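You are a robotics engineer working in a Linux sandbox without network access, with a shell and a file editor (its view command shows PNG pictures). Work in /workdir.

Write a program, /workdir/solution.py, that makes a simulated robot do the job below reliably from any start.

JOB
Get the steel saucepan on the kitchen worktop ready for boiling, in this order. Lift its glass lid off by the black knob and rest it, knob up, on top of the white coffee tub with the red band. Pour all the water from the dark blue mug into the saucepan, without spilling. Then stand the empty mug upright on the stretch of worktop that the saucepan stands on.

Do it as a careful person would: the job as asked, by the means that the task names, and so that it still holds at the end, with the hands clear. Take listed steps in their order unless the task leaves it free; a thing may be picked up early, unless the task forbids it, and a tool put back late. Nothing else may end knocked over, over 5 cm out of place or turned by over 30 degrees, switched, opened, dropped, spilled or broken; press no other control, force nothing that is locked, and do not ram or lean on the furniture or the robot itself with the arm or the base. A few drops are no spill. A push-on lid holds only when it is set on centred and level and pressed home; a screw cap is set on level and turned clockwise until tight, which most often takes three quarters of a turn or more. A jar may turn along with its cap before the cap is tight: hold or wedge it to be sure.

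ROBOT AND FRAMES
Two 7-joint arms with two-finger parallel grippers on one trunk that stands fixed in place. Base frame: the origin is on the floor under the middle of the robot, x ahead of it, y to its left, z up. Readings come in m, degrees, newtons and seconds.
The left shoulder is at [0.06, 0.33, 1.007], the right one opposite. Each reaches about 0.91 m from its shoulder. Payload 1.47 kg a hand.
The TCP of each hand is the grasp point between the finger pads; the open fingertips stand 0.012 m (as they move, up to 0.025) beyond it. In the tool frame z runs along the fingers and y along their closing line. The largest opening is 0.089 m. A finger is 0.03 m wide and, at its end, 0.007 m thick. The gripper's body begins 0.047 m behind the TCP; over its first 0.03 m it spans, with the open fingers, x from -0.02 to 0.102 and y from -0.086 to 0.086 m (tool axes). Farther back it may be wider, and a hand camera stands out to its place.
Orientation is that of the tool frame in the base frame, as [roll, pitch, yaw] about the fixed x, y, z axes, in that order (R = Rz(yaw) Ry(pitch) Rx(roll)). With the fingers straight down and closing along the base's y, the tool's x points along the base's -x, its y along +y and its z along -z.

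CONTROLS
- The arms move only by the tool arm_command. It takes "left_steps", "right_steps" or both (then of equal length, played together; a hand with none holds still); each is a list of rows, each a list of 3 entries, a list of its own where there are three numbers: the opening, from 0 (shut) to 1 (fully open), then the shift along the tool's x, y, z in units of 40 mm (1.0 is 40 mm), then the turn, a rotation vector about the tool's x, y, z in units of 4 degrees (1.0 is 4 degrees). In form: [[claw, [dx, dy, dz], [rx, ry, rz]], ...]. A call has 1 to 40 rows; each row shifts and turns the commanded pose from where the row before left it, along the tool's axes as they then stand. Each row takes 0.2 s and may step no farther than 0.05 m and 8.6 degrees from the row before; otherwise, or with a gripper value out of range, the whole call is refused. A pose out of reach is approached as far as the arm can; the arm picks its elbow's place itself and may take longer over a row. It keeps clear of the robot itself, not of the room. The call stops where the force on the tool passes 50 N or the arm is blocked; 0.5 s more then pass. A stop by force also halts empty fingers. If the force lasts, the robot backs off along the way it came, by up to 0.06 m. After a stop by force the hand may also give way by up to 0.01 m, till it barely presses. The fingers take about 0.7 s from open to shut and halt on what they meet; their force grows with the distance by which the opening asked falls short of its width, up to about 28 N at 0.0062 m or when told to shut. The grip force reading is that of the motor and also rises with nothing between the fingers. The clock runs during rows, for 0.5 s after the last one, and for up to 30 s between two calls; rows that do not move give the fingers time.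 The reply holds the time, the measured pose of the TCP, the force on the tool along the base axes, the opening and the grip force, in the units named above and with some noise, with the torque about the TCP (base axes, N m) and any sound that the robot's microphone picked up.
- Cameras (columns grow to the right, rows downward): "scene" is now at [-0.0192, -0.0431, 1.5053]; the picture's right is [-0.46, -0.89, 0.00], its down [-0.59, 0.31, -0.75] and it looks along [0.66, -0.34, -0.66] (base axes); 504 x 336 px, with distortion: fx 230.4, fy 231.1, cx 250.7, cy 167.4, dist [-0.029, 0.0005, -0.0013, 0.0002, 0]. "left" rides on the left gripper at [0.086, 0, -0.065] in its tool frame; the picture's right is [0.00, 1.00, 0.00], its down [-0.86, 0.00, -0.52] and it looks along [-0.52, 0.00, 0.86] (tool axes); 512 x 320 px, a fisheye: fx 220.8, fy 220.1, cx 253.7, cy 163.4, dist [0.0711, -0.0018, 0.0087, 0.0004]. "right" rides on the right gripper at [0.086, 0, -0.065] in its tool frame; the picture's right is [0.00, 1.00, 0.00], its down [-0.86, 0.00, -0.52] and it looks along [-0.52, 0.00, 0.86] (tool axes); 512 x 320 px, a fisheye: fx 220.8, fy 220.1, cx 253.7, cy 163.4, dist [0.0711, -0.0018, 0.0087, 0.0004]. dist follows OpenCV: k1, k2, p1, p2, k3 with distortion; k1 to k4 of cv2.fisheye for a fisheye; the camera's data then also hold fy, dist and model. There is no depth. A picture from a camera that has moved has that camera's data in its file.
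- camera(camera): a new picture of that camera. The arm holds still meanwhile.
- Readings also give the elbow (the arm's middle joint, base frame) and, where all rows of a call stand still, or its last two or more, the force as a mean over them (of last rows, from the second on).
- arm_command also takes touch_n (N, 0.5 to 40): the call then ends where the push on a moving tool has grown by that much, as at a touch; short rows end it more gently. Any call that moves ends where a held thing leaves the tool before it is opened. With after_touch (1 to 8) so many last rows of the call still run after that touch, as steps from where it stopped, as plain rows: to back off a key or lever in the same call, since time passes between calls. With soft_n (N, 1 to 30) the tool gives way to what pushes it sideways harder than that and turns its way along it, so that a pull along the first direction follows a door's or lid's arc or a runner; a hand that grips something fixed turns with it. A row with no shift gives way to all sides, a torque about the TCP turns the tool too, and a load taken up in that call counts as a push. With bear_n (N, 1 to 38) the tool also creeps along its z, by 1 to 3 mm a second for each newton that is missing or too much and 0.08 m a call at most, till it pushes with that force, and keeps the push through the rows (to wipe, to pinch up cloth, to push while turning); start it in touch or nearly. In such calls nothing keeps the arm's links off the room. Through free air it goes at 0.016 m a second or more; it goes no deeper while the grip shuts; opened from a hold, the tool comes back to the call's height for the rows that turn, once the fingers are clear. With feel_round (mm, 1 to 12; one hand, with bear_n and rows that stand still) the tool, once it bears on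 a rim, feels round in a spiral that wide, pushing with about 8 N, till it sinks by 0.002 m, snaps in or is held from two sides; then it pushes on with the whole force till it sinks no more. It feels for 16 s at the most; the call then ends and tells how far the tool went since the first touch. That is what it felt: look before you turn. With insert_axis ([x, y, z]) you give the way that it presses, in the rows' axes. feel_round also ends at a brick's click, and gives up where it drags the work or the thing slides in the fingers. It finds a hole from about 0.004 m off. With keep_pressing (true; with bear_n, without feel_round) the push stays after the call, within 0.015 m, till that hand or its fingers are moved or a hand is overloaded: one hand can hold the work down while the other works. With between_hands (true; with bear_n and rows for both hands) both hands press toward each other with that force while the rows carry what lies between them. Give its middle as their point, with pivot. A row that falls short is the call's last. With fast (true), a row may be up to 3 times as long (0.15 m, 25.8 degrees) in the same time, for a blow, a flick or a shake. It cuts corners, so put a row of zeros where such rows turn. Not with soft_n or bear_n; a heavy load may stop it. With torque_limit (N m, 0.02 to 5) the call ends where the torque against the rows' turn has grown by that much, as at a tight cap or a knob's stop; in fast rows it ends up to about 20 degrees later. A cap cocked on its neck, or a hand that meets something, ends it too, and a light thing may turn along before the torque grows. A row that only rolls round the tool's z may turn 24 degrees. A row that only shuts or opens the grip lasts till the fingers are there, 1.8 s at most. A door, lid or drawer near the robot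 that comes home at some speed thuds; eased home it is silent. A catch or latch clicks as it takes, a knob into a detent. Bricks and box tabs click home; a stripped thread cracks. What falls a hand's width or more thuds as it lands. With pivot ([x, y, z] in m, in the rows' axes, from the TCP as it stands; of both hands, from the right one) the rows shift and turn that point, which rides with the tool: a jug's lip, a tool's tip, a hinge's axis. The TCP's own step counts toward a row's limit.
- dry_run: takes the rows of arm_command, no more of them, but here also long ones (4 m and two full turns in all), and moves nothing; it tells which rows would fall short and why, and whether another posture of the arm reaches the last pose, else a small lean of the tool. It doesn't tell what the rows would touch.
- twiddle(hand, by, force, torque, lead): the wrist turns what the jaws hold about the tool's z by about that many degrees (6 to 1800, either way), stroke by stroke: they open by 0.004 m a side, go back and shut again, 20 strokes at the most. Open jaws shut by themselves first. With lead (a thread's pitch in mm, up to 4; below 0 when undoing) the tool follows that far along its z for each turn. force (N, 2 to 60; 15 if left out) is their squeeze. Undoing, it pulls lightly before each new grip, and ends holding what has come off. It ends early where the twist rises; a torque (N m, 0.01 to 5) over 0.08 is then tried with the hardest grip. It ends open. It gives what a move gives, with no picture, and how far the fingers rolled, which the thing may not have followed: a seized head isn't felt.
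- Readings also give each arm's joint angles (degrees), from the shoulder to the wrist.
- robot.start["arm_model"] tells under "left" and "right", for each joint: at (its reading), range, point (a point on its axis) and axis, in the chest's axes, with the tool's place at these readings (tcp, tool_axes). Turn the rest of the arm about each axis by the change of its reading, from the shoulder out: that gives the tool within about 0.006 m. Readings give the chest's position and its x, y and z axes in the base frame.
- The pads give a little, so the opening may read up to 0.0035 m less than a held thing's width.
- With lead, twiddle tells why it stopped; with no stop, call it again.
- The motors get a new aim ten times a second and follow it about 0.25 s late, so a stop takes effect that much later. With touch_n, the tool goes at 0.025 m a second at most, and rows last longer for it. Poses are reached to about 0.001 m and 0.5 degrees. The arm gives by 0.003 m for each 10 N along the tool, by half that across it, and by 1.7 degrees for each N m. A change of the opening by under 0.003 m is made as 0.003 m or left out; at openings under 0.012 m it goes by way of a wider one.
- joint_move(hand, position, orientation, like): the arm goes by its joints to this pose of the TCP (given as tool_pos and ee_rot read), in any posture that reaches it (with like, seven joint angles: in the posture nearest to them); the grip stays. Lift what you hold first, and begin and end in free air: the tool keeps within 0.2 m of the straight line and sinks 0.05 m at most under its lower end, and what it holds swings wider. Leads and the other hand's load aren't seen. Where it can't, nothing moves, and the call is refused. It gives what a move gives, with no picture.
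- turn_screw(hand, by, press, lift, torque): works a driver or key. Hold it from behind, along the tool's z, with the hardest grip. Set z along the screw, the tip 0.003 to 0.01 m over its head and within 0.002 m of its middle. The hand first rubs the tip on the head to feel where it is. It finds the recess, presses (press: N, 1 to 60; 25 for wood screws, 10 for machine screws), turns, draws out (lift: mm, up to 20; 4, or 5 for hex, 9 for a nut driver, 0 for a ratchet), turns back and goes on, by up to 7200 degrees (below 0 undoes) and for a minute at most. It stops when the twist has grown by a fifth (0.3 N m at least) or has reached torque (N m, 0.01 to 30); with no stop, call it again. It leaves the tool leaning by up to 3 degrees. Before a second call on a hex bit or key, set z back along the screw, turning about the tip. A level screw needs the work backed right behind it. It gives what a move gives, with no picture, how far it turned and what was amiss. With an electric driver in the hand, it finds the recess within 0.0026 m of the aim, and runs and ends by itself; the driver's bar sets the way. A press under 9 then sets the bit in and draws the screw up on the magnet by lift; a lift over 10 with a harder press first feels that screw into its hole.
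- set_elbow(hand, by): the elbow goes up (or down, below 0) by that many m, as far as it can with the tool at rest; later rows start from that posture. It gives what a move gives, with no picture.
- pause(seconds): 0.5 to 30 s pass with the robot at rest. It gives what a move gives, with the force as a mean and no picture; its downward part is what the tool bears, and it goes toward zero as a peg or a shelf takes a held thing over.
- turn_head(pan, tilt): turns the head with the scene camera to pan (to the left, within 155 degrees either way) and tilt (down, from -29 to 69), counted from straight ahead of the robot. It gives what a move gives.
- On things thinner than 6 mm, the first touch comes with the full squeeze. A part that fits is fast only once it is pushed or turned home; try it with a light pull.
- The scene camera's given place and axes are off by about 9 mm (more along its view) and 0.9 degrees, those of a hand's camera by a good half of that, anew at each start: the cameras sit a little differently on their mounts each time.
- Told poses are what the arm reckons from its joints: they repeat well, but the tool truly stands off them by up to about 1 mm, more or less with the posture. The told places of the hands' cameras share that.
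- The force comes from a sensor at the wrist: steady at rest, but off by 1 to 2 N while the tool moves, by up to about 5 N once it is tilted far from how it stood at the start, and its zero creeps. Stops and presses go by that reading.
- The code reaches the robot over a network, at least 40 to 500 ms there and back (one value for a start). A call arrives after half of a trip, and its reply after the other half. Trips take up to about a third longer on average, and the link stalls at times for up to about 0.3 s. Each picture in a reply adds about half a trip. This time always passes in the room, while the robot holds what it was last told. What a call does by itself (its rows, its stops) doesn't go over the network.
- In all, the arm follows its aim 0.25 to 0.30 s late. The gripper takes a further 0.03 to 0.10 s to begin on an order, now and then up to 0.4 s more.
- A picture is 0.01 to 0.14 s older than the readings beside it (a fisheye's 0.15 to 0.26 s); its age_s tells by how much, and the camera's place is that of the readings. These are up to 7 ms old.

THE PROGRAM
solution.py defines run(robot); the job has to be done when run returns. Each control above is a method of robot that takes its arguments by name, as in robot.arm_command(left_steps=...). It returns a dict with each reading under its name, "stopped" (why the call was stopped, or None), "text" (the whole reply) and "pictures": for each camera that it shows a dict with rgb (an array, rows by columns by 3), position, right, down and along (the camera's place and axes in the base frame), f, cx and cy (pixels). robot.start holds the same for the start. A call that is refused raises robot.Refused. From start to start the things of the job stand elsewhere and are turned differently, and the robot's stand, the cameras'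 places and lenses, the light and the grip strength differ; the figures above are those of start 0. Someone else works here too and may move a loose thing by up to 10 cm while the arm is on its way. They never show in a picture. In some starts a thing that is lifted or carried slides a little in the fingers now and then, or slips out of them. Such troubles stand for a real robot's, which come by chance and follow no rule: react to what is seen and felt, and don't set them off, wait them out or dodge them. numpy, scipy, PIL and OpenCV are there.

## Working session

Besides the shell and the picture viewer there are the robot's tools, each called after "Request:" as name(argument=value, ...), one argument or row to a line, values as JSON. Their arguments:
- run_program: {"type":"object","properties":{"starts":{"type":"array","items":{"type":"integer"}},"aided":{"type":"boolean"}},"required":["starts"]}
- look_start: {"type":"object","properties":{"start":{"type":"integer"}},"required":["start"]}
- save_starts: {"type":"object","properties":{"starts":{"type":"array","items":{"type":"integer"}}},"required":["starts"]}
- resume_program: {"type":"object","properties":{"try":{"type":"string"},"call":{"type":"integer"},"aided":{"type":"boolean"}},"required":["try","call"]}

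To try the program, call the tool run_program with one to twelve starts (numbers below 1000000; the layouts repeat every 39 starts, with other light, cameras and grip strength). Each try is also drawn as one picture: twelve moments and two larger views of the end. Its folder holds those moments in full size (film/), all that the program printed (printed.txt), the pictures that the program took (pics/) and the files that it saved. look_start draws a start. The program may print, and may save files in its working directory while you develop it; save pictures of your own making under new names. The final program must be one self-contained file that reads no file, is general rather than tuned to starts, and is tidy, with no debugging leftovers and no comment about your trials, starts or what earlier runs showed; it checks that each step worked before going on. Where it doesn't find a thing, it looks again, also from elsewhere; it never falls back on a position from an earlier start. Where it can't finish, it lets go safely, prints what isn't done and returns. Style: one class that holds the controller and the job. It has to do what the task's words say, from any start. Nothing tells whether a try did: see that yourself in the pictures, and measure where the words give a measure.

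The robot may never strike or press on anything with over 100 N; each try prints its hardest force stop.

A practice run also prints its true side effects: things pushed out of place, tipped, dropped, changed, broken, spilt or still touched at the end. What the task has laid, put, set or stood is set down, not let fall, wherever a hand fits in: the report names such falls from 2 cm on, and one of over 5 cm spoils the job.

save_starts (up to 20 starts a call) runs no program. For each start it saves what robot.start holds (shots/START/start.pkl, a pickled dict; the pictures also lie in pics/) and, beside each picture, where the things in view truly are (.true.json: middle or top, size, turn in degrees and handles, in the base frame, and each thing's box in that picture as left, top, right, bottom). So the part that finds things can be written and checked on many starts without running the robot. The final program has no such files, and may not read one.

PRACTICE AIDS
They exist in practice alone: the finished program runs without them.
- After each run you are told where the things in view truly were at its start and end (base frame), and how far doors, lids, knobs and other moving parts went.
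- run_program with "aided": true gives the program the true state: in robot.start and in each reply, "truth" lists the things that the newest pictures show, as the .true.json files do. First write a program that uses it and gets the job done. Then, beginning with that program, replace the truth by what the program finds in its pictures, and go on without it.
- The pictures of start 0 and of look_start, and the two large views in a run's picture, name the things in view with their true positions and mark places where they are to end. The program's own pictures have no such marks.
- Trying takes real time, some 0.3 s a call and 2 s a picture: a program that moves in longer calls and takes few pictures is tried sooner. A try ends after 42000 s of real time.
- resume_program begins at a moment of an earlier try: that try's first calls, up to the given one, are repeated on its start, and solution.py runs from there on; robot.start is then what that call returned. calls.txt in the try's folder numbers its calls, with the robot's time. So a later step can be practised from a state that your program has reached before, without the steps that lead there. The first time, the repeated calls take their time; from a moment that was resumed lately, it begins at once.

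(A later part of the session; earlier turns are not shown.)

View /workdir/dev/m0.png

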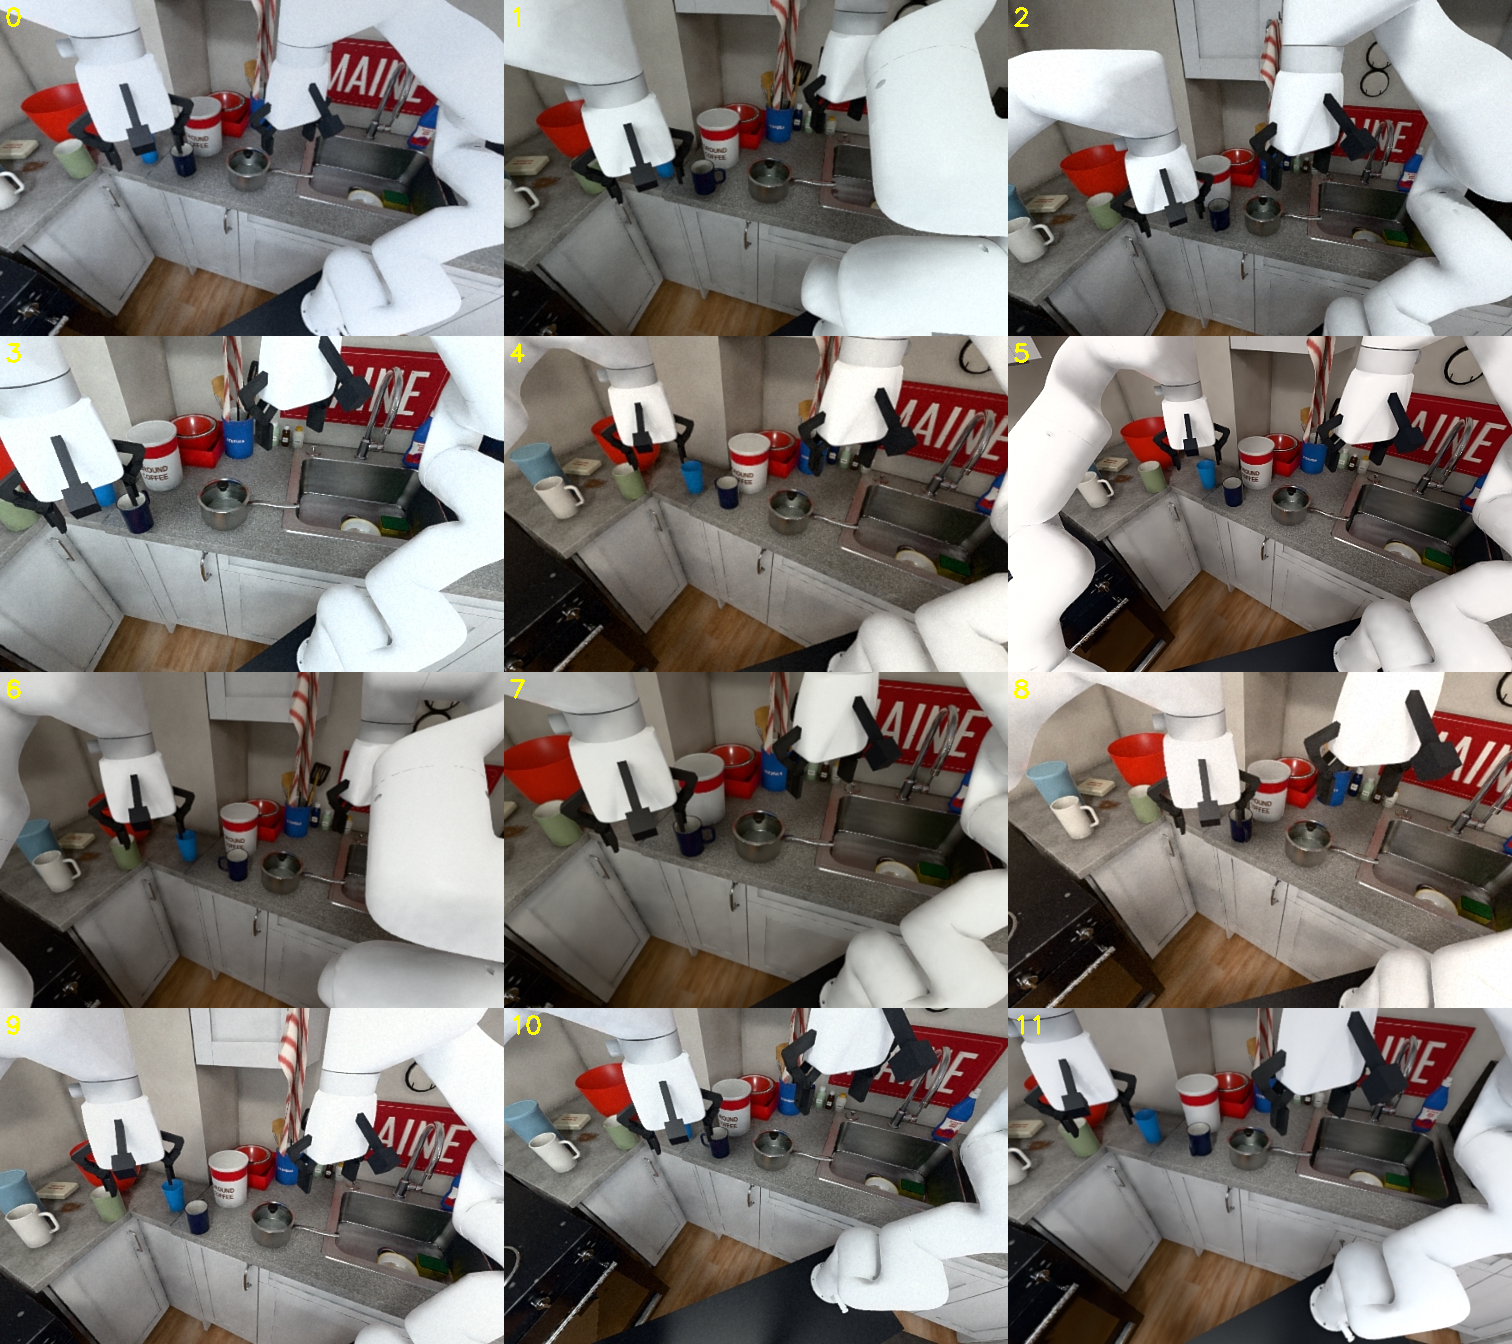

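```bash
cd /workdir; cat > dev/tab.py <<'E'
import json,pickle,numpy as np
a=np.radians(-135); U=np.array([np.cos(a),np.sin(a)]); V=np.array([-np.sin(a),np.cos(a)])
for s in range(40):
    T={}
    for c in ['scene','right','left']:
        for t in json.load(open(f'shots/{s}/pics/000_{c}.true.json'))['things']: T[t['name']]=t
    d=pickle.load(open(f'shots/{s}/start.pkl','rb'))
    p=np.array(T['saucepan lid']['centre'][:2])
    f=lambda q: np.round([(np.array(q[:2])-p)@U,(np.array(q[:2])-p)@V],3)
    m=T['mug']; mb=np.array(m['centre'][:2])-0.0195*np.array([np.cos(np.radians(m['yaw'])),np.sin(np.radians(m['yaw']))])
    print(s,'pan',p,T['saucepan']['yaw'],'wt',f(T['left kitchen worktop']['top']),'tub',f(T['coffee tub']['centre']),'mugc',m['centre'][:2],f(m['centre']),f(mb),m['yaw'],'Rj',[int(x) for x in d['right_joint angles'][:3]],'Lj',[int(x) for x in d['left_joint angles'][:3]], [k for k in T if k not in('saucepan','saucepan lid','mug','coffee tub','left kitchen worktop','striped dish towel','lid','plastic cup')])
E
python3 dev/tab.py
```

```text
0 pan [ 0.509 -0.311] -135.0 wt [-0.103  0.188] tub [-0.225  0.12 ] mugc [0.632, -0.118] [-0.223 -0.049] [-0.233 -0.032] 164.0 Rj [69, -44, -22] Lj [50, 9, 4] []
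1 pan [ 0.509 -0.382] -135.0 wt [-0.103  0.188] tub [-0.226  0.12 ] mugc [0.614, -0.204] [-0.2   -0.052] [-0.218 -0.059] -112.0 Rj [-53, -33, 17] Lj [48, 3, 5] []
2 pan [ 0.509 -0.382] -135.0 wt [-0.103  0.188] tub [-0.244  0.093] mugc [0.573, -0.224] [-0.157 -0.066] [-0.161 -0.047] 146.0 Rj [53, -29, -7] Lj [53, 10, 4] []
3 pan [ 0.509 -0.311] -135.0 wt [-0.103  0.188] tub [-0.264  0.124] mugc [0.62, -0.089] [-0.235 -0.078] [-0.235 -0.098] -43.0 Rj [70, -38, -20] Lj [52, 2, 1] []
4 pan [ 0.509 -0.311] -135.0 wt [-0.103  0.188] tub [-0.225  0.12 ] mugc [0.672, -0.119] [-0.251 -0.021] [-0.232 -0.026] 30.0 Rj [75, -37, -24] Lj [28, 19, 13] []
5 pan [ 0.544 -0.276] -135.0 wt [-0.103  0.188] tub [-0.225  0.12 ] mugc [0.688, -0.075] [-0.244 -0.04 ] [-0.231 -0.055] -3.0 Rj [80, -36, -25] Lj [30, 25, 16] []
6 pan [ 0.544 -0.347] -135.0 wt [-0.103  0.188] tub [-0.226  0.12 ] mugc [0.638, -0.193] [-0.175 -0.042] [-0.157 -0.036] 63.0 Rj [-65, -34, 23] Lj [40, 24, 7] []
7 pan [ 0.509 -0.311] -135.0 wt [-0.103  0.189] tub [-0.226  0.098] mugc [0.584, -0.143] [-0.172 -0.066] [-0.189 -0.074] -110.0 Rj [77, -41, -22] Lj [47, 3, 6] []
8 pan [ 0.509 -0.311] -135.0 wt [-0.103  0.189] tub [-0.225  0.12 ] mugc [0.616, -0.113] [-0.216 -0.064] [-0.231 -0.052] -174.0 Rj [56, -25, -10] Lj [53, 1, 0] []
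9 pan [ 0.509 -0.311] -135.0 wt [-0.103  0.189] tub [-0.225  0.12 ] mugc [0.645, -0.088] [-0.254 -0.062] [-0.248 -0.08 ] -29.0 Rj [78, -39, -23] Lj [42, 20, 0] []
10 pan [ 0.509 -0.311] -135.0 wt [-0.103  0.189] tub [-0.225  0.12 ] mugc [0.627, -0.116] [-0.221 -0.054] [-0.202 -0.051] 55.0 Rj [52, -29, -7] Lj [40, 2, 13] []
11 pan [ 0.58  -0.311] -135.0 wt [-0.103  0.187] tub [-0.247  0.126] mugc [0.681, -0.157] [-0.18  -0.037] [-0.181 -0.018] 137.0 Rj [61, -33, -10] Lj [25, 17, 14] []
12 pan [ 0.544 -0.347] -135.0 wt [-0.103  0.188] tub [-0.226  0.12 ] mugc [0.641, -0.154] [-0.205 -0.068] [-0.208 -0.087] -53.0 Rj [79, -38, -23] Lj [32, 28, 15] []
13 pan [ 0.509 -0.311] -135.0 wt [-0.103  0.188] tub [-0.251  0.121] mugc [0.631, -0.125] [-0.218 -0.045] [-0.236 -0.04 ] -152.0 Rj [56, -28, -9] Lj [38, 12, 5] []
14 pan [ 0.544 -0.347] -135.0 wt [-0.103  0.188] tub [-0.204  0.113] mugc [0.682, -0.128] [-0.252 -0.057] [-0.27  -0.065] -112.0 Rj [76, -43, -23] Lj [44, 0, 8] []
15 pan [ 0.509 -0.382] -135.0 wt [-0.103  0.188] tub [-0.226  0.12 ] mugc [0.628, -0.21] [-0.206 -0.037] [-0.187 -0.042] 31.0 Rj [-63, -39, 18] Lj [38, 1, 14] []
16 pan [ 0.509 -0.311] -135.0 wt [-0.103  0.188] tub [-0.225  0.12 ] mugc [0.629, -0.134] [-0.21 -0.04] [-0.192 -0.048] 21.0 Rj [58, -29, -11] Lj [30, 22, 11] []
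17 pan [ 0.651 -0.311] -135.0 wt [-0.102  0.188] tub [-0.224  0.12 ] mugc [0.802, -0.098] [-0.257 -0.044] [-0.239 -0.051] 22.0 Rj [66, -43, -21] Lj [48, 4, 3] []
18 pan [ 0.509 -0.311] -135.0 wt [-0.103  0.188] tub [-0.225  0.12 ] mugc [0.625, -0.111] [-0.223 -0.059] [-0.239 -0.047] -174.0 Rj [52, -27, -8] Lj [50, 2, 2] []
19 pan [ 0.509 -0.311] -135.0 wt [-0.103  0.189] tub [-0.225  0.12 ] mugc [0.645, -0.122] [-0.23  -0.037] [-0.223 -0.056] -26.0 Rj [79, -38, -24] Lj [30, 23, 13] []
20 pan [ 0.545 -0.276] -135.0 wt [-0.103  0.187] tub [-0.281  0.114] mugc [0.681, -0.074] [-0.239 -0.047] [-0.226 -0.061] -4.0 Rj [73, -36, -25] Lj [40, -1, 10] []
21 pan [ 0.509 -0.311] -135.0 wt [-0.103  0.189] tub [-0.171  0.129] mugc [0.667, -0.111] [-0.253 -0.03 ] [-0.234 -0.024] 61.0 Rj [80, -37, -24] Lj [50, 2, 3] []
22 pan [ 0.509 -0.311] -135.0 wt [-0.103  0.188] tub [-0.197  0.123] mugc [0.614, -0.129] [-0.203 -0.054] [-0.196 -0.073] -24.0 Rj [-76, -28, 33] Lj [44, 0, 7] ['slotted spoon', 'tap spout', 'wooden spoon']
23 pan [ 0.544 -0.347] -135.0 wt [-0.103  0.188] tub [-0.226  0.12 ] mugc [0.681, -0.175] [-0.218 -0.025] [-0.2  -0.02] 60.0 Rj [52, -30, -7] Lj [54, 5, 0] []
24 pan [ 0.509 -0.382] -135.0 wt [-0.103  0.188] tub [-0.213  0.118] mugc [0.563, -0.229] [-0.146 -0.07 ] [-0.149 -0.089] -53.0 Rj [54, -31, -7] Lj [38, 0, 14] []
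25 pan [ 0.545 -0.346] -135.0 wt [-0.102  0.188] tub [-0.245  0.12 ] mugc [0.683, -0.116] [-0.26  -0.065] [-0.25  -0.082] -13.0 Rj [74, -38, -22] Lj [28, 20, 13] []
26 pan [ 0.509 -0.382] -135.0 wt [-0.103  0.188] tub [-0.226  0.12 ] mugc [0.583, -0.216] [-0.17  -0.065] [-0.185 -0.078] -95.0 Rj [71, -41, -20] Lj [40, 2, 13] []
27 pan [ 0.509 -0.311] -135.0 wt [-0.103  0.189] tub [-0.225  0.12 ] mugc [0.661, -0.067] [-0.28  -0.065] [-0.299 -0.07 ] -121.0 Rj [52, -30, -7] Lj [30, 20, 10] []
28 pan [ 0.509 -0.311] -135.0 wt [-0.103  0.189] tub [-0.217  0.093] mugc [0.616, -0.092] [-0.231 -0.079] [-0.248 -0.072] -158.0 Rj [53, -28, -8] Lj [47, 3, 5] []
29 pan [ 0.545 -0.346] -135.0 wt [-0.102  0.188] tub [-0.218  0.072] mugc [0.672, -0.128] [-0.244 -0.064] [-0.263 -0.063] -140.0 Rj [70, -41, -19] Lj [48, 2, 5] []
30 pan [ 0.509 -0.311] -135.0 wt [-0.103  0.189] tub [-0.263  0.124] mugc [0.572, -0.147] [-0.161 -0.071] [-0.169 -0.054] 161.0 Rj [52, -30, -7] Lj [20, 19, 25] []
31 pan [ 0.545 -0.276] -135.0 wt [-0.103  0.187] tub [-0.225  0.119] mugc [0.692, -0.039] [-0.272 -0.064] [-0.281 -0.047] 165.0 Rj [53, -24, -9] Lj [35, 29, 9] []
32 pan [ 0.545 -0.276] -135.0 wt [-0.103  0.187] tub [-0.198  0.113] mugc [0.644, -0.057] [-0.225 -0.085] [-0.244 -0.082] -144.0 Rj [54, -23, -9] Lj [46, 5, 6] []
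33 pan [ 0.509 -0.311] -135.0 wt [-0.103  0.189] tub [-0.225  0.12 ] mugc [0.634, -0.142] [-0.208 -0.031] [-0.189 -0.029] 52.0 Rj [-66, -35, 23] Lj [43, 7, 11] []
34 pan [ 0.509 -0.311] -135.0 wt [-0.103  0.188] tub [-0.269  0.109] mugc [0.652, -0.079] [-0.265 -0.063] [-0.275 -0.046] 166.0 Rj [75, -37, -24] Lj [44, 3, 9] []
35 pan [ 0.509 -0.382] -135.0 wt [-0.103  0.188] tub [-0.269  0.12 ] mugc [0.615, -0.19] [-0.211 -0.061] [-0.191 -0.061] 44.0 Rj [53, -35, -7] Lj [46, 5, 6] []
36 pan [ 0.509 -0.311] -135.0 wt [-0.103  0.189] tub [-0.264  0.131] mugc [0.675, -0.106] [-0.262 -0.028] [-0.26  -0.008] 128.0 Rj [52, -30, -7] Lj [48, 0, 4] []
37 pan [ 0.509 -0.311] -135.0 wt [-0.103  0.189] tub [-0.225  0.12 ] mugc [0.593, -0.173] [-0.157 -0.038] [-0.158 -0.019] 138.0 Rj [-76, -27, 33] Lj [47, 6, 6] []
38 pan [ 0.545 -0.346] -135.0 wt [-0.102  0.188] tub [-0.224  0.12 ] mugc [0.671, -0.15] [-0.228 -0.049] [-0.226 -0.069] -39.0 Rj [51, -26, -8] Lj [31, 24, 12] []
39 pan [ 0.509 -0.311] -135.0 wt [-0.103  0.189] tub [-0.225  0.12 ] mugc [0.632, -0.118] [-0.223 -0.049] [-0.233 -0.032] 164.0 Rj [76, -42, -23] Lj [31, 24, 13] []
```

```bash
cd /workdir; python3 -c "
import cv2,numpy as np
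a=cv2.imread('shots/4/pics/000_scene.png'); b=cv2.imread('shots/4/pics/000_left.png')
cv2.imwrite('dev/v.png',np.vstack([cv2.resize(a,(1512,1008),interpolation=cv2.INTER_CUBIC),cv2.resize(b,(1512,945),interpolation=cv2.INTER_CUBIC)]))"
```

```text
(no output)
```

View /workdir/dev/v.png

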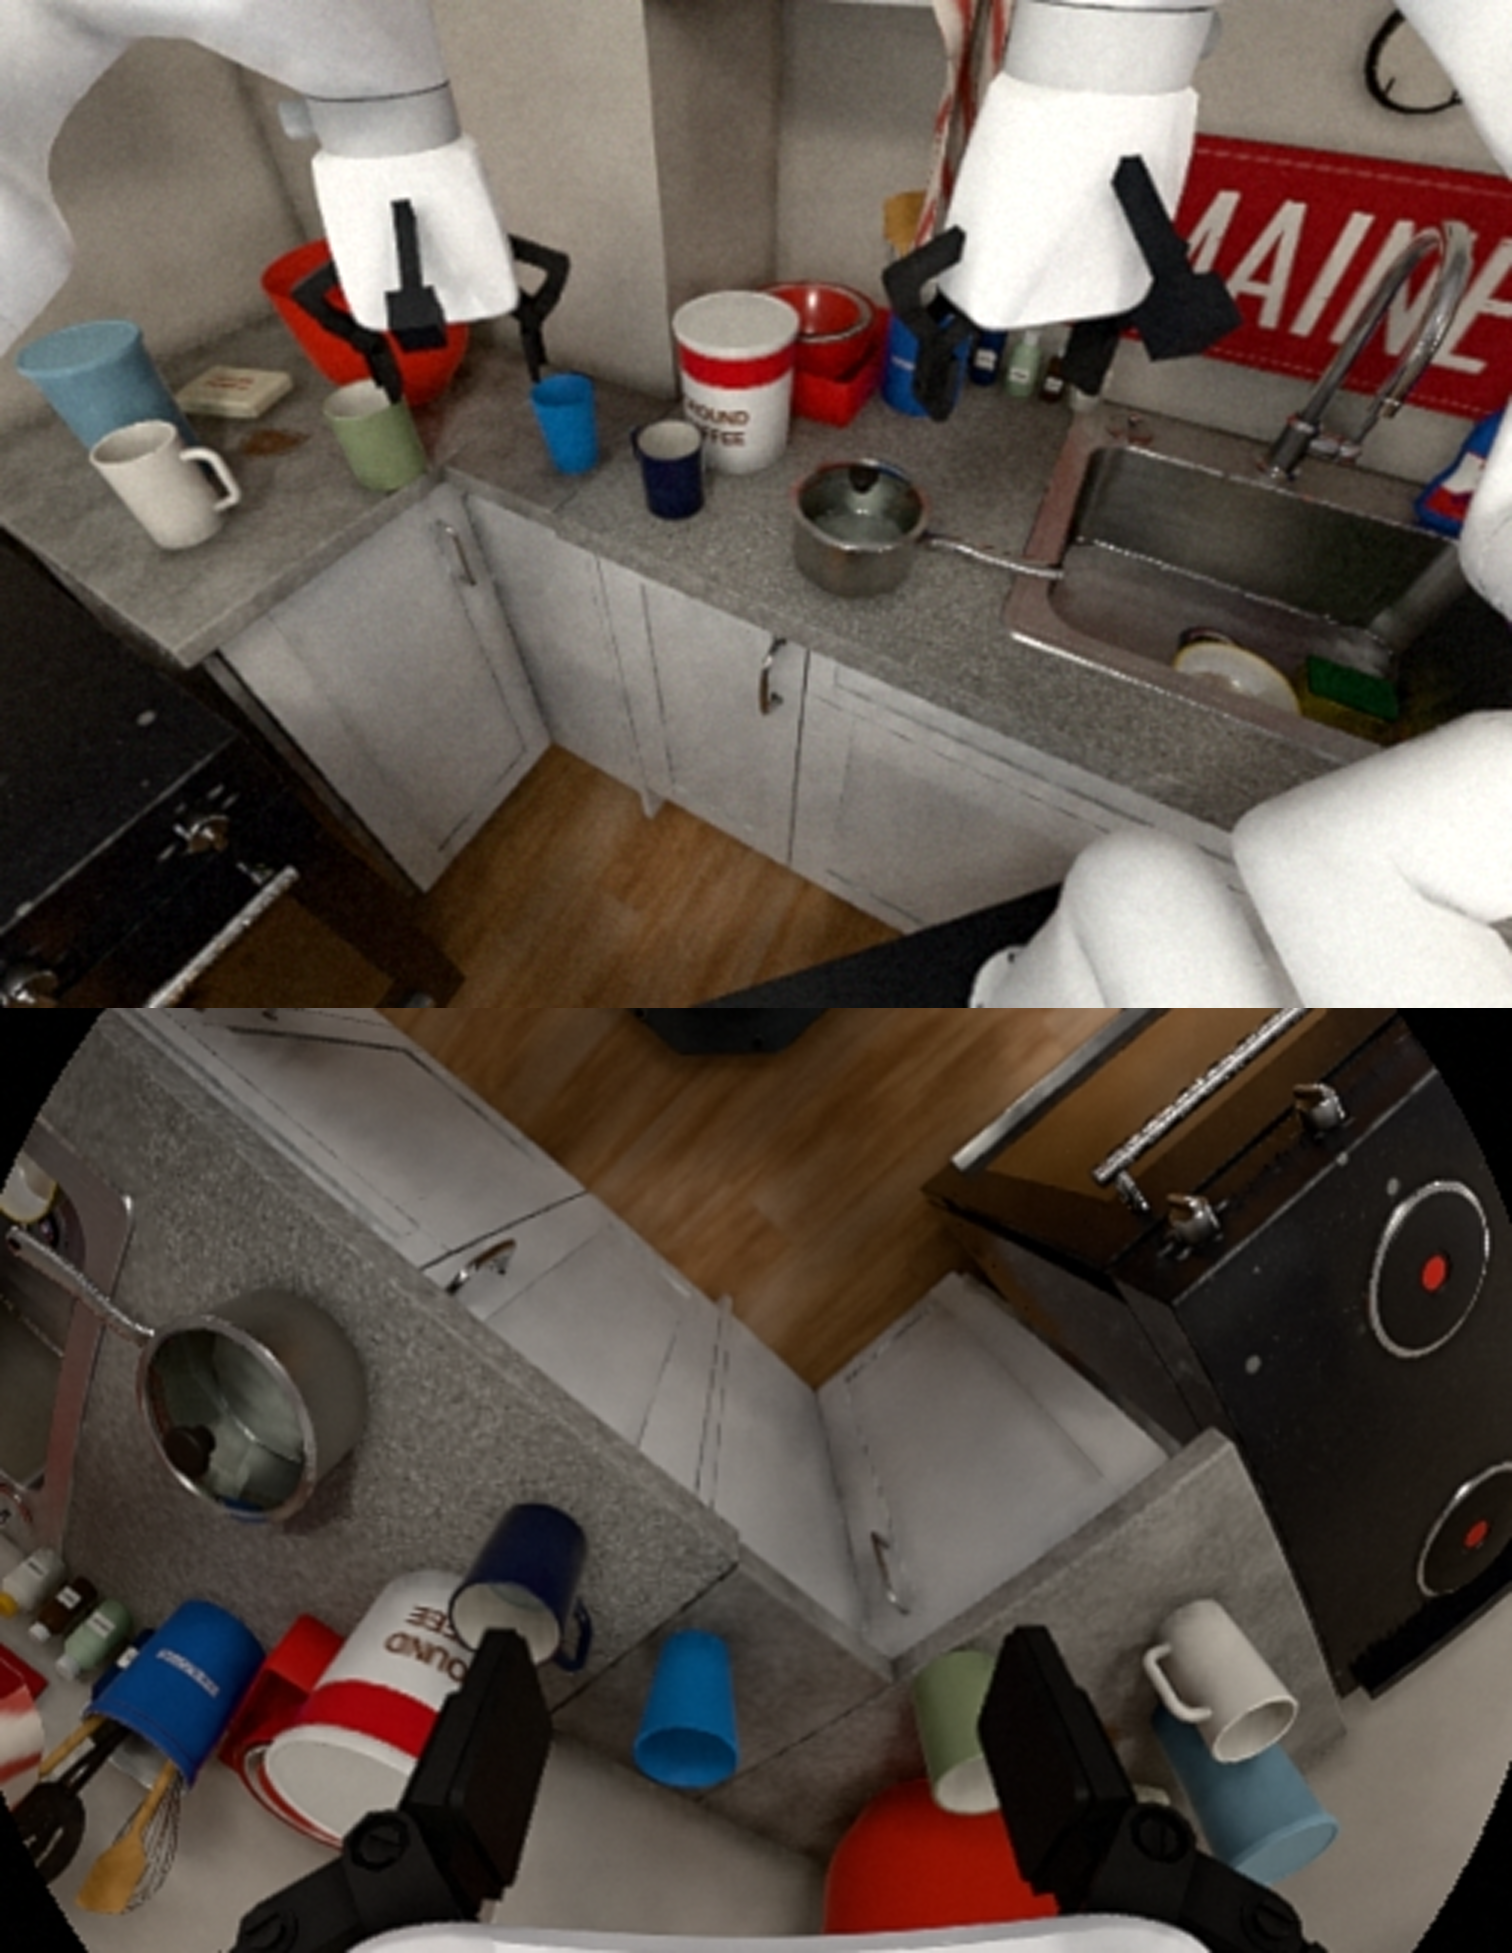

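```bash
cd /workdir; cat > dev/lib.py <<'E'
import numpy as np, cv2, pickle, json
from scipy.spatial.transform import Rotation as Rot
from scipy.optimize import least_squares
np.set_printoptions(precision=4,suppress=True,linewidth=160)
def rpy2R(r): return Rot.from_euler('xyz',r,degrees=True).as_matrix()
def R2rpy(R): return Rot.from_matrix(R).as_euler('xyz',degrees=True)
def aim(az,pitch,roll=0):
    a,p=np.radians([az,pitch])
    z=np.array([np.cos(p)*np.cos(a),np.cos(p)*np.sin(a),-np.sin(p)])
    x=np.array([np.sin(p)*np.cos(a),np.sin(p)*np.sin(a),np.cos(p)])
    return np.column_stack([x,np.cross(z,x),z])@Rot.from_euler('z',roll,degrees=True).as_matrix()
def project(c,P):
    P=np.atleast_2d(P)-np.array(c['position'])
    X=P@np.array([c['right'],c['down'],c['along']]).T
    k=c['dist']
    if c['model']=='fisheye':
        r=np.hypot(X[:,0],X[:,1])+1e-12; th=np.arctan2(r,X[:,2]); t2=th*th
        s=th*(1+t2*(k[0]+t2*(k[1]+t2*(k[2]+t2*k[3]))))/r
        x,y=X[:,0]*s,X[:,1]*s
    else:
        a,b=X[:,0]/X[:,2],X[:,1]/X[:,2]; r2=a*a+b*b; s=1+r2*(k[0]+r2*(k[1]+r2*k[4]))
        x=a*s+2*k[2]*a*b+k[3]*(r2+2*a*a); y=b*s+k[2]*(r2+2*b*b)+2*k[3]*a*b
    return np.column_stack([c['cx']+c['f']*x,c['cy']+c['fy']*y])
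def rays(c,uv):
    uv=np.atleast_2d(uv).astype(float); k=c['dist']
    x=(uv[:,0]-c['cx'])/c['f']; y=(uv[:,1]-c['cy'])/c['fy']
    if c['model']=='fisheye':
        rd=np.hypot(x,y)+1e-12; th=rd.copy()
        for _ in range(12):
            t2=th*th; th=rd/(1+t2*(k[0]+t2*(k[1]+t2*(k[2]+t2*k[3]))))
        D=np.column_stack([x/rd*np.sin(th),y/rd*np.sin(th),np.cos(th)])
    else:
        a,b=x.copy(),y.copy()
        for _ in range(10):
            r2=a*a+b*b; s=1+r2*(k[0]+r2*(k[1]+r2*k[4]))
            a,b=(x-2*k[2]*a*b-k[3]*(r2+2*a*a))/s,(y-k[2]*(r2+2*b*b)-2*k[3]*a*b)/s
        D=np.column_stack([a,b,np.ones_like(a)]); D/=np.linalg.norm(D,axis=1)[:,None]
    return D@np.array([c['right'],c['down'],c['along']])
def onplane(c,uv,z):
    D=rays(c,uv); o=np.array(c['position']); return o+D*((z-o[2])/D[:,2])[:,None]
def tri(obs):
    A=np.zeros((3,3)); b=np.zeros(3)
    for c,uv in obs:
        d=rays(c,uv)[0]; M=np.eye(3)-np.outer(d,d); A+=M; b+=M@np.array(c['position'])
    return np.linalg.solve(A,b)
def load(p):
    c=json.load(open(p.replace('.png','.json'))); c['rgb']=cv2.imread(p)[:,:,::-1].copy(); return c
class Kin:
    def __init__(s,start,hand):
        m=start['arm_model'][hand]; s.at=np.radians(m['at']); s.lim=np.radians(m['range'])
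        C=np.array(start['chest axes']).T; o=np.array(start['chest position'])
        s.pt=np.array(m['point'])@C.T+o; s.ax=np.array(m['axis'])@C.T; s.ax/=np.linalg.norm(s.ax,axis=1)[:,None]
        s.tcp=C@np.array(m['tcp'])+o; s.R=C@np.array(m['tool_axes']).T
    def fk(s,q):
        R=np.eye(3); t=np.zeros(3); P=[];A=[]
        for i in range(7):
            P.append(R@s.pt[i]+t); A.append(R@s.ax[i])
            Ri=cv2.Rodrigues(s.ax[i]*(q[i]-s.at[i]))[0]
            t=t+R@(s.pt[i]-Ri@s.pt[i]); R=R@Ri
        return R@s.tcp+t,R@s.R,np.array(P),np.array(A)
    def ik(s,p,R,q,n=100):
        q=np.array(q,float)
        for _ in range(n):
            pp,RR,P,A=s.fk(q)
            e=np.r_[p-pp,0.3*cv2.Rodrigues(R@RR.T)[0].ravel()]
            if np.linalg.norm(e)<1e-4: break
            J=np.vstack([np.cross(A,pp-P).T,0.3*A.T])
            dq=J.T@np.linalg.solve(J@J.T+1e-4*np.eye(6),e)
            q=np.clip(q+dq*min(1,0.3/np.abs(dq).max()),s.lim[:,0],s.lim[:,1])
        return q,np.linalg.norm(e)
class Ctl:
    def __init__(s,robot):
        s.r=robot; s.last=dict(robot.start); s.grip={'left':1.,'right':1.}
    def take(s,rep,tag=''):
        s.last.update({k:v for k,v in rep.items()}); print('--',tag,rep.get('stopped'),list(rep.get('pictures',{}))); print(rep['text']); return rep
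    def pose(s,h): return np.array(s.last[h+'_tool_pos']),rpy2R(s.last[h+'_ee_rot'])
    def rows(s,h,poses,step=0.04,turn=7,grip=None):
        p,R=s.pose(h); out=[]
        g=s.grip[h] if grip is None else grip
        for p1,R1 in poses:
            p1=np.array(p1,float); rv=Rot.from_matrix(R.T@R1).as_rotvec(); d=p1-p
            n=max(1,int(np.ceil(max(np.linalg.norm(d)/step,np.degrees(np.linalg.norm(rv))/turn))))
            for i in range(n):
                out.append([g,list(R.T@d/n/0.04),list(np.degrees(rv)/n/4)]); R=R@Rot.from_rotvec(rv/n).as_matrix()
            p=p1
        return json.loads(json.dumps(out))
    def go(s,h,poses,step=0.04,turn=7,grip=None,**kw):
        rows=s.rows(h,poses,step,turn,grip)
        if grip is not None: s.grip[h]=grip
        for i in range(0,len(rows),40):
            rep=s.take(s.r.arm_command(**{h+'_steps':rows[i:i+40]},**kw),'go')
            if rep['stopped']: break
        return rep
    def setgrip(s,h,g,n=3):
        s.grip[h]=g
        return s.take(s.r.arm_command(**{h+'_steps':[[g,[0,0,0],[0,0,0]]]*n}),'grip')
    def jm(s,h,p,R,like=None):
        kw={} if like is None else {'like':[float(x) for x in like]}
        return s.take(s.r.joint_move(hand=h,position=[float(x) for x in p],orientation=[float(x) for x in R2rpy(R)],**kw),'jm')
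    def cam(s,c): return s.take(s.r.camera(camera=c),'cam '+c)['pictures'][c]
E
cat > dev/k1.py <<'E'
from lib import *
d=pickle.load(open('../shots/4/start.pkl','rb'))
K=Kin(d,'right')
print(K.fk(np.zeros(7)))
for p,R in [((0.3,-0.3,1.2),aim(0,45)),((0.35,-0.25,1.15),aim(0,30)),((0.509,-0.311,1.03),aim(0,30)),((0.753,-0.237,1.15),aim(5,30)),((0.63,-0.12,0.97),aim(0,20)),((0.63,-0.12,0.97),aim(-30,20))]:
    for q0 in ([0,-20,0,40,0,20,0],[0,-20,0,40,0,-20,0]):
        q,e=K.ik(np.array(p),R,np.radians(q0)); print(p,np.degrees(q).round(),round(e,4),K.fk(q)[2][[3,5]].round(3).tolist())
K=Kin(d,'left')
print(K.fk(np.zeros(7)))
E
cd dev; python3 k1.py
```

```text
(array([-0.0412, -0.3299,  1.8894]), array([[-1.    ,  0.0002,  0.0001],
       [-0.0002, -1.    ,  0.    ],
       [ 0.0001,  0.    ,  1.    ]]), array([[ 0.06  , -0.3299,  1.007 ],
       [ 0.06  , -0.3299,  1.007 ],
       [ 0.06  , -0.3299,  1.3001],
       [ 0.1124, -0.3299,  1.3   ],
       [ 0.0349, -0.3299,  1.6426],
       [ 0.0349, -0.3299,  1.6426],
       [-0.0411, -0.3299,  1.7396]]), array([[ 0.    ,  0.    ,  1.    ],
       [-0.0002,  1.    ,  0.    ],
       [-0.0001, -0.    ,  1.    ],
       [-0.0002,  1.    ,  0.    ],
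       [ 0.    ,  0.    ,  1.    ],
       [-0.0002,  1.    ,  0.    ],
       [ 0.0001,  0.    ,  1.    ]]))
(0.3, -0.3, 1.2) [  0. -78.   5. 146.   3.  67.   3.] 0.0 [[-0.215, -0.326, 1.12], [0.072, -0.304, 1.321]]
(0.3, -0.3, 1.2) [ -1. -78.   5. 146.   4.  67.   2.] 0.0 [[-0.216, -0.32, 1.119], [0.072, -0.303, 1.321]]
(0.35, -0.25, 1.15) [  2. -83.  17. 165.   8.  38.  11.] 0.0 [[-0.226, -0.327, 1.09], [0.099, -0.265, 1.209]]
(0.35, -0.25, 1.15) [ -0. -84.  19. 165.  13.  39.   7.] 0.0 [[-0.227, -0.312, 1.086], [0.099, -0.26, 1.208]]
(0.509, -0.311, 1.03) [ -5. -28.   8. 166.   1. -18.   3.] 0.0 [[-0.029, -0.315, 1.291], [0.257, -0.316, 1.088]]
(0.509, -0.311, 1.03) [ -4. -28.   8. 166.   2. -18.   3.] 0.0 [[-0.029, -0.316, 1.291], [0.257, -0.315, 1.088]]
(0.753, -0.237, 1.15) [-18.  12.  25. 103. -33.   7.  30.] 0.0 [[0.169, -0.341, 1.284], [0.51, -0.296, 1.216]]
(0.753, -0.237, 1.15) [-14.  12.  21. 103. -31.   7.  28.] 0.0 [[0.168, -0.338, 1.284], [0.51, -0.294, 1.215]]
(0.63, -0.12, 0.97) [-87. -44. 109. 137.  12. -31.  38.] 0.0 [[0.099, -0.111, 1.205], [0.378, -0.167, 0.998]]
(0.63, -0.12, 0.97) [-88. -43. 111. 136.  16. -32.  34.] 0.0 [[0.102, -0.116, 1.209], [0.376, -0.162, 0.995]]
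(0.63, -0.12, 0.97) [-75. -73.  95. 122.  17.  16.  66.] 0.0 [[0.04, -0.044, 1.086], [0.385, -0.059, 1.025]]
(0.63, -0.12, 0.97) [ -76. -101.   86.  117.   66.   34.   34.] 0.0 [[0.041, -0.038, 0.953], [0.389, -0.03, 0.995]]
(array([-0.0412,  0.3301,  1.8893]), array([[-1.    ,  0.0004,  0.0001],
       [-0.0004, -1.    , -0.    ],
       [ 0.0001, -0.    ,  1.    ]]), array([[ 0.0598,  0.3301,  1.007 ],
       [ 0.0598,  0.3301,  1.007 ],
       [ 0.0598,  0.3301,  1.3   ],
       [ 0.1123,  0.3301,  1.3   ],
       [ 0.0348,  0.3301,  1.6425],
       [ 0.0348,  0.3301,  1.6425],
       [-0.0412,  0.3301,  1.7395]]), array([[ 0.    ,  0.    , -1.    ],
       [-0.0003,  1.    ,  0.    ],
       [ 0.    ,  0.    , -1.    ],
       [-0.0004,  1.    , -0.    ],
       [ 0.    , -0.    , -1.    ],
       [-0.0004,  1.    ,  0.    ],
       [-0.0001,  0.    , -1.    ]]))
```

```bash
cd /workdir; cat > dev/e1.py <<'E'
def run(robot):
    c=Ctl(robot)
    print({k:v for k,v in robot.start.items() if k=='truth'})
    c.jm('left',(0.30,0.25,1.25),aim(-30,50))
    c.jm('right',(0.36,-0.25,1.18),aim(0,45),like=[0,-50,5,140,0,40,0])
    c.cam('right'); c.cam('left'); c.cam('scene')
    c.go('right',[((0.44,-0.29,1.08),aim(-15,30))])
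    c.go('right',[((0.43,-0.26,1.03),aim(-30,10))])
    c.go('right',[((0.47,-0.2,1.08),aim(0,30)),((0.55,-0.12,1.03),aim(0,30))])
    c.go('right',[((0.55,-0.12,1.15),aim(0,30)),((0.62,-0.13,1.12),aim(0,60))])
    c.go('right',[((0.60,-0.2,1.2),aim(0,30))])
    c.go('right',[((0.45,-0.1,1.2),aim(-30,0))])
    c.go('right',[((0.35,-0.3,1.2),aim(0,-10))])
    c.go('right',[((0.30,-0.3,1.1),aim(0,45))])
    c.take(robot.turn_head(pan=-25,tilt=10)); c.cam('scene')
    c.go('left',[((0.42,0.1,1.3),aim(-45,-10))])
    c.go('left',[((0.6,0.1,1.25),aim(-70,0))])
E
cat dev/lib.py dev/e1.py > solution.py
```

```text
(no output)
```

Request:
run_program(
  starts=[4],
  aided=true,
)

```text
start 4: the program ran to its end; ended at 36 s after 17 calls; force stops 0; side effects: none; picture: runs/004_start4/film.png
truly, at the start (base frame, m): saucepan lid middle [0.509, -0.311, 1.008], turned -135.0 degrees; coffee tub middle [0.753, -0.237, 1.004], turned -135.0 degrees; mug middle [0.672, -0.119, 0.959], turned 30.0 degrees; saucepan middle [0.459, -0.361, 0.951], turned -135.0 degrees; left kitchen worktop top [0.715, -0.371, 0.91], turned -135.0 degrees; striped dish towel middle [0.593, -0.397, 1.379], its own corners [[0.585, -0.381, 1.164], [0.586, -0.437, 1.18], [0.524, -0.379, 1.581], [0.644, -0.375, 1.492]], 14% lying open; plastic cup middle [0.778, -0.014, 0.965], turned -135.0 degrees; lid middle [0.753, -0.237, 1.096], turned -135.0 degrees
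truly, at the end (base frame, m): saucepan lid middle [0.509, -0.311, 1.008], turned -135.0 degrees; coffee tub middle [0.753, -0.237, 1.004], turned -135.0 degrees; mug middle [0.672, -0.119, 0.959], turned 30.0 degrees; saucepan middle [0.459, -0.361, 0.951], turned -135.0 degrees; left kitchen worktop top [0.715, -0.371, 0.91], turned -135.0 degrees; plastic cup middle [0.778, -0.014, 0.965], turned -135.0 degrees; mug middle [0.838, 0.231, 0.968], turned 15.0 degrees; lid middle [0.753, -0.237, 1.096], turned -135.0 degrees; striped dish towel middle [0.593, -0.397, 1.379], its own corners [[0.585, -0.381, 1.164], [0.586, -0.437, 1.18], [0.524, -0.379, 1.581], [0.644, -0.375, 1.492]], 14% lying open
0001, 0.0, 1.0]]
head pan, tilt: [-15.5, 41.2]
--  None []
time_s: 31.3
left_tool_pos: [0.3, 0.2502, 1.25]
left_ee_rot: [-179.9, -40.0, -30.2]
left_ft_force: [0.1, 0.2, 0.3]
left_wrist_torque: [-0.02, 0.04, -0.03]
left_gripper_width: 0.0888
left_grip_force: 0.0
left_joint angles: [-27.0, -35.5, 7.4, 103.6, -146.1, -83.8, 134.8]
left_elbow: [-0.0509, 0.2659, 1.2761]
right_tool_pos: [0.3001, -0.3007, 1.101]
right_ee_rot: [179.7, -45.1, 0.3]
right_ft_force: [-0.4, -0.3, 0.5]
right_wrist_torque: [0.04, 0.03, 0.04]
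right_gripper_width: 0.0888
right_grip_force: 0.0
right_joint angles: [-51.0, -63.4, 11.1, 144.3, -137.4, -66.7, 130.8]
right_elbow: [-0.0821, -0.138, 1.1839]
chest position: [-0.0001, 0.0001, 1.007]
chest axes: [[1.0, 0.0, 0.0], [0.0, 1.0, 0.0], [0.0, 0.0, 1.0]]
head pan, tilt: [-25.1, 9.9]
-- cam scene None ['scene']
taken
-- go None []
time_s: 34.0
left_tool_pos: [0.4204, 0.1003, 1.2999]
left_ee_rot: [0.7, -80.3, 134.6]
left_ft_force: [0.0, 0.2, 0.7]
left_wrist_torque: [0.05, 0.07, -0.02]
left_gripper_width: 0.0888
left_grip_force: 0.0
left_joint angles: [7.6, -31.6, -0.8, 147.3, -51.3, -50.9, 45.2]
left_elbow: [-0.048, 0.3449, 1.284]
right_tool_pos: [0.3001, -0.3007, 1.101]
right_ee_rot: [179.7, -45.1, 0.3]
right_ft_force: [-0.5, -0.3, 0.4]
right_wrist_torque: [0.05, 0.01, 0.04]
right_gripper_width: 0.0888
right_grip_force: 0.1
right_joint angles: [-51.0, -63.4, 11.1, 144.3, -137.4, -66.7, 130.8]
right_elbow: [-0.0821, -0.138, 1.1839]
left joints allow a turn about the tool's z of: [260.0, -310.0]
chest position: [0.0, 0.0001, 1.007]
chest axes: [[1.0, -0.0001, 0.0], [0.0001, 1.0, 0.0], [0.0, 0.0, 1.0]]
head pan, tilt: [-25.1, 9.9]
-- go None []
time_s: 35.6
left_tool_pos: [0.5999, 0.0998, 1.2511]
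left_ee_rot: [-16.9, -89.7, 126.5]
left_ft_force: [-0.3, 0.6, 1.0]
left_wrist_torque: [0.09, 0.04, 0.01]
left_gripper_width: 0.0888
left_grip_force: 0.0
left_joint angles: [5.1, 26.4, -11.2, 79.7, -80.9, -77.4, 73.8]
left_elbow: [0.237, 0.325, 1.2461]
right_tool_pos: [0.2999, -0.3007, 1.101]
right_ee_rot: [179.7, -45.1, 0.3]
right_ft_force: [-0.5, -0.4, 0.6]
right_wrist_torque: [0.05, 0.02, 0.06]
right_gripper_width: 0.0888
right_grip_force: 0.0
right_joint angles: [-51.0, -63.5, 11.0, 144.3, -137.3, -66.7, 130.8]
right_elbow: [-0.0829, -0.138, 1.184]
left joints allow a turn about the tool's z of: [250.0, -100.0]
chest position: [-0.0002, 0.0001, 1.007]
chest axes: [[1.0, 0.0, 0.0001], [0.0, 1.0, 0.0], [-0.0001, 0.0, 1.0]]
head pan, tilt: [-25.1, 9.9]
```

```bash
cd /workdir/runs/004_start4; ls . pics film; cat calls.txt; grep -E "^--|right_joint|right_tool|right_ee|allow" printed.txt | head -70
```

```text
.:
calls.txt
film
film.png
pics
printed.txt
solution.py

film:
00_0s.png
01_7s.png
02_7s.png
03_11s.png
04_18s.png
05_18s.png
06_26s.png
07_26s.png
08_31s.png
09_31s.png
10_31s.png
11_36s.png

pics:
000_left.json
000_left.png
000_right.json
000_right.png
000_scene.json
000_scene.png
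004_right.json
004_right.png
005_left.json
005_left.png
006_scene.json
006_scene.png
019_scene.json
019_scene.png
1 6.7 s joint_move
2 10.4 s joint_move
3 10.5 s camera
4 10.6 s camera
5 10.8 s camera
6 12.2 s arm_command
7 14.7 s arm_command
8 18.0 s arm_command
9 21.3 s arm_command
10 22.9 s arm_command
11 25.6 s arm_command
12 27.6 s arm_command
13 29.8 s arm_command
14 31.3 s turn_head
15 31.4 s camera
16 34.0 s arm_command
17 35.6 s arm_command
-- jm None []
right_tool_pos: [0.2785, -0.275, 1.2869]
right_ee_rot: [-180.0, 0.0, 180.0]
right_joint angles: [75.8, -37.8, -24.2, 86.6, -18.4, 127.2, -135.1]
-- jm None []
right_tool_pos: [0.36, -0.2501, 1.1804]
right_ee_rot: [180.0, -45.0, 0.0]
right_joint angles: [6.5, -65.4, 9.8, 146.4, -1.3, 54.6, 14.6]
-- cam right None ['right']
-- cam left None ['left']
-- cam scene None ['scene']
-- go None []
right_tool_pos: [0.4403, -0.2901, 1.0799]
right_ee_rot: [-179.8, -59.8, -15.3]
right_joint angles: [-13.8, -59.0, 27.2, 167.3, -6.3, 12.5, 34.0]
right joints allow a turn about the tool's z of: [190.0, -250.0]
-- go None []
right_tool_pos: [0.4302, -0.2597, 1.0299]
right_ee_rot: [-179.7, -80.2, -30.1]
right_joint angles: [0.2, -43.9, 37.6, 164.1, -81.2, 44.7, 127.6]
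right joints allow a turn about the tool's z of: [70.0, -300.0]
-- go None []
right_tool_pos: [0.5498, -0.1212, 1.03]
right_ee_rot: [179.9, -60.2, -0.2]
right_joint angles: [4.5, -12.3, 19.4, 136.0, -93.3, 18.3, 109.4]
right joints allow a turn about the tool's z of: [60.0, -280.0]
-- go None []
right_tool_pos: [0.6204, -0.1283, 1.1197]
right_ee_rot: [179.9, -29.8, 0.4]
right_joint angles: [21.7, 2.0, 1.6, 100.2, -14.6, 50.8, 29.5]
right joints allow a turn about the tool's z of: [140.0, -200.0]
-- go None []
right_tool_pos: [0.5997, -0.1996, 1.1993]
right_ee_rot: [179.9, -59.9, 0.1]
right_joint angles: [12.3, -18.2, 1.6, 124.9, -40.1, 18.3, 46.0]
right joints allow a turn about the tool's z of: [200.0, -240.0]
-- go None []
right_tool_pos: [0.451, -0.1005, 1.2001]
right_ee_rot: [-109.6, -89.9, -100.7]
right_joint angles: [-8.0, -30.9, 57.3, 129.0, -71.0, 67.3, 110.7]
right joints allow a turn about the tool's z of: [80.0, -280.0]
-- go None []
right_tool_pos: [0.3506, -0.2998, 1.1997]
right_ee_rot: [-0.8, -80.1, -179.0]
right_joint angles: [13.8, -91.6, -19.0, 173.3, -119.8, 11.4, 99.0]
right joints allow a turn about the tool's z of: [100.0, -360.0]
-- go None []
right_tool_pos: [0.2997, -0.3006, 1.1011]
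right_ee_rot: [179.8, -45.2, 0.3]
right_joint angles: [-51.0, -63.5, 11.0, 144.4, -137.3, -66.7, 130.8]
right joints allow a turn about the tool's z of: [70.0, -350.0]
--  None []
right_tool_pos: [0.3001, -0.3007, 1.101]
right_ee_rot: [179.7, -45.1, 0.3]
right_joint angles: [-51.0, -63.4, 11.1, 144.3, -137.4, -66.7, 130.8]
-- cam scene None ['scene']
-- go None []
right_tool_pos: [0.3001, -0.3007, 1.101]
right_ee_rot: [179.7, -45.1, 0.3]
right_joint angles: [-51.0, -63.4, 11.1, 144.3, -137.4, -66.7, 130.8]
left joints allow a turn about the tool's z of: [260.0, -310.0]
-- go None []
right_tool_pos: [0.2999, -0.3007, 1.101]
right_ee_rot: [179.7, -45.1, 0.3]
right_joint angles: [-51.0, -63.5, 11.0, 144.3, -137.3, -66.7, 130.8]
left joints allow a turn about the tool's z of: [250.0, -100.0]
```

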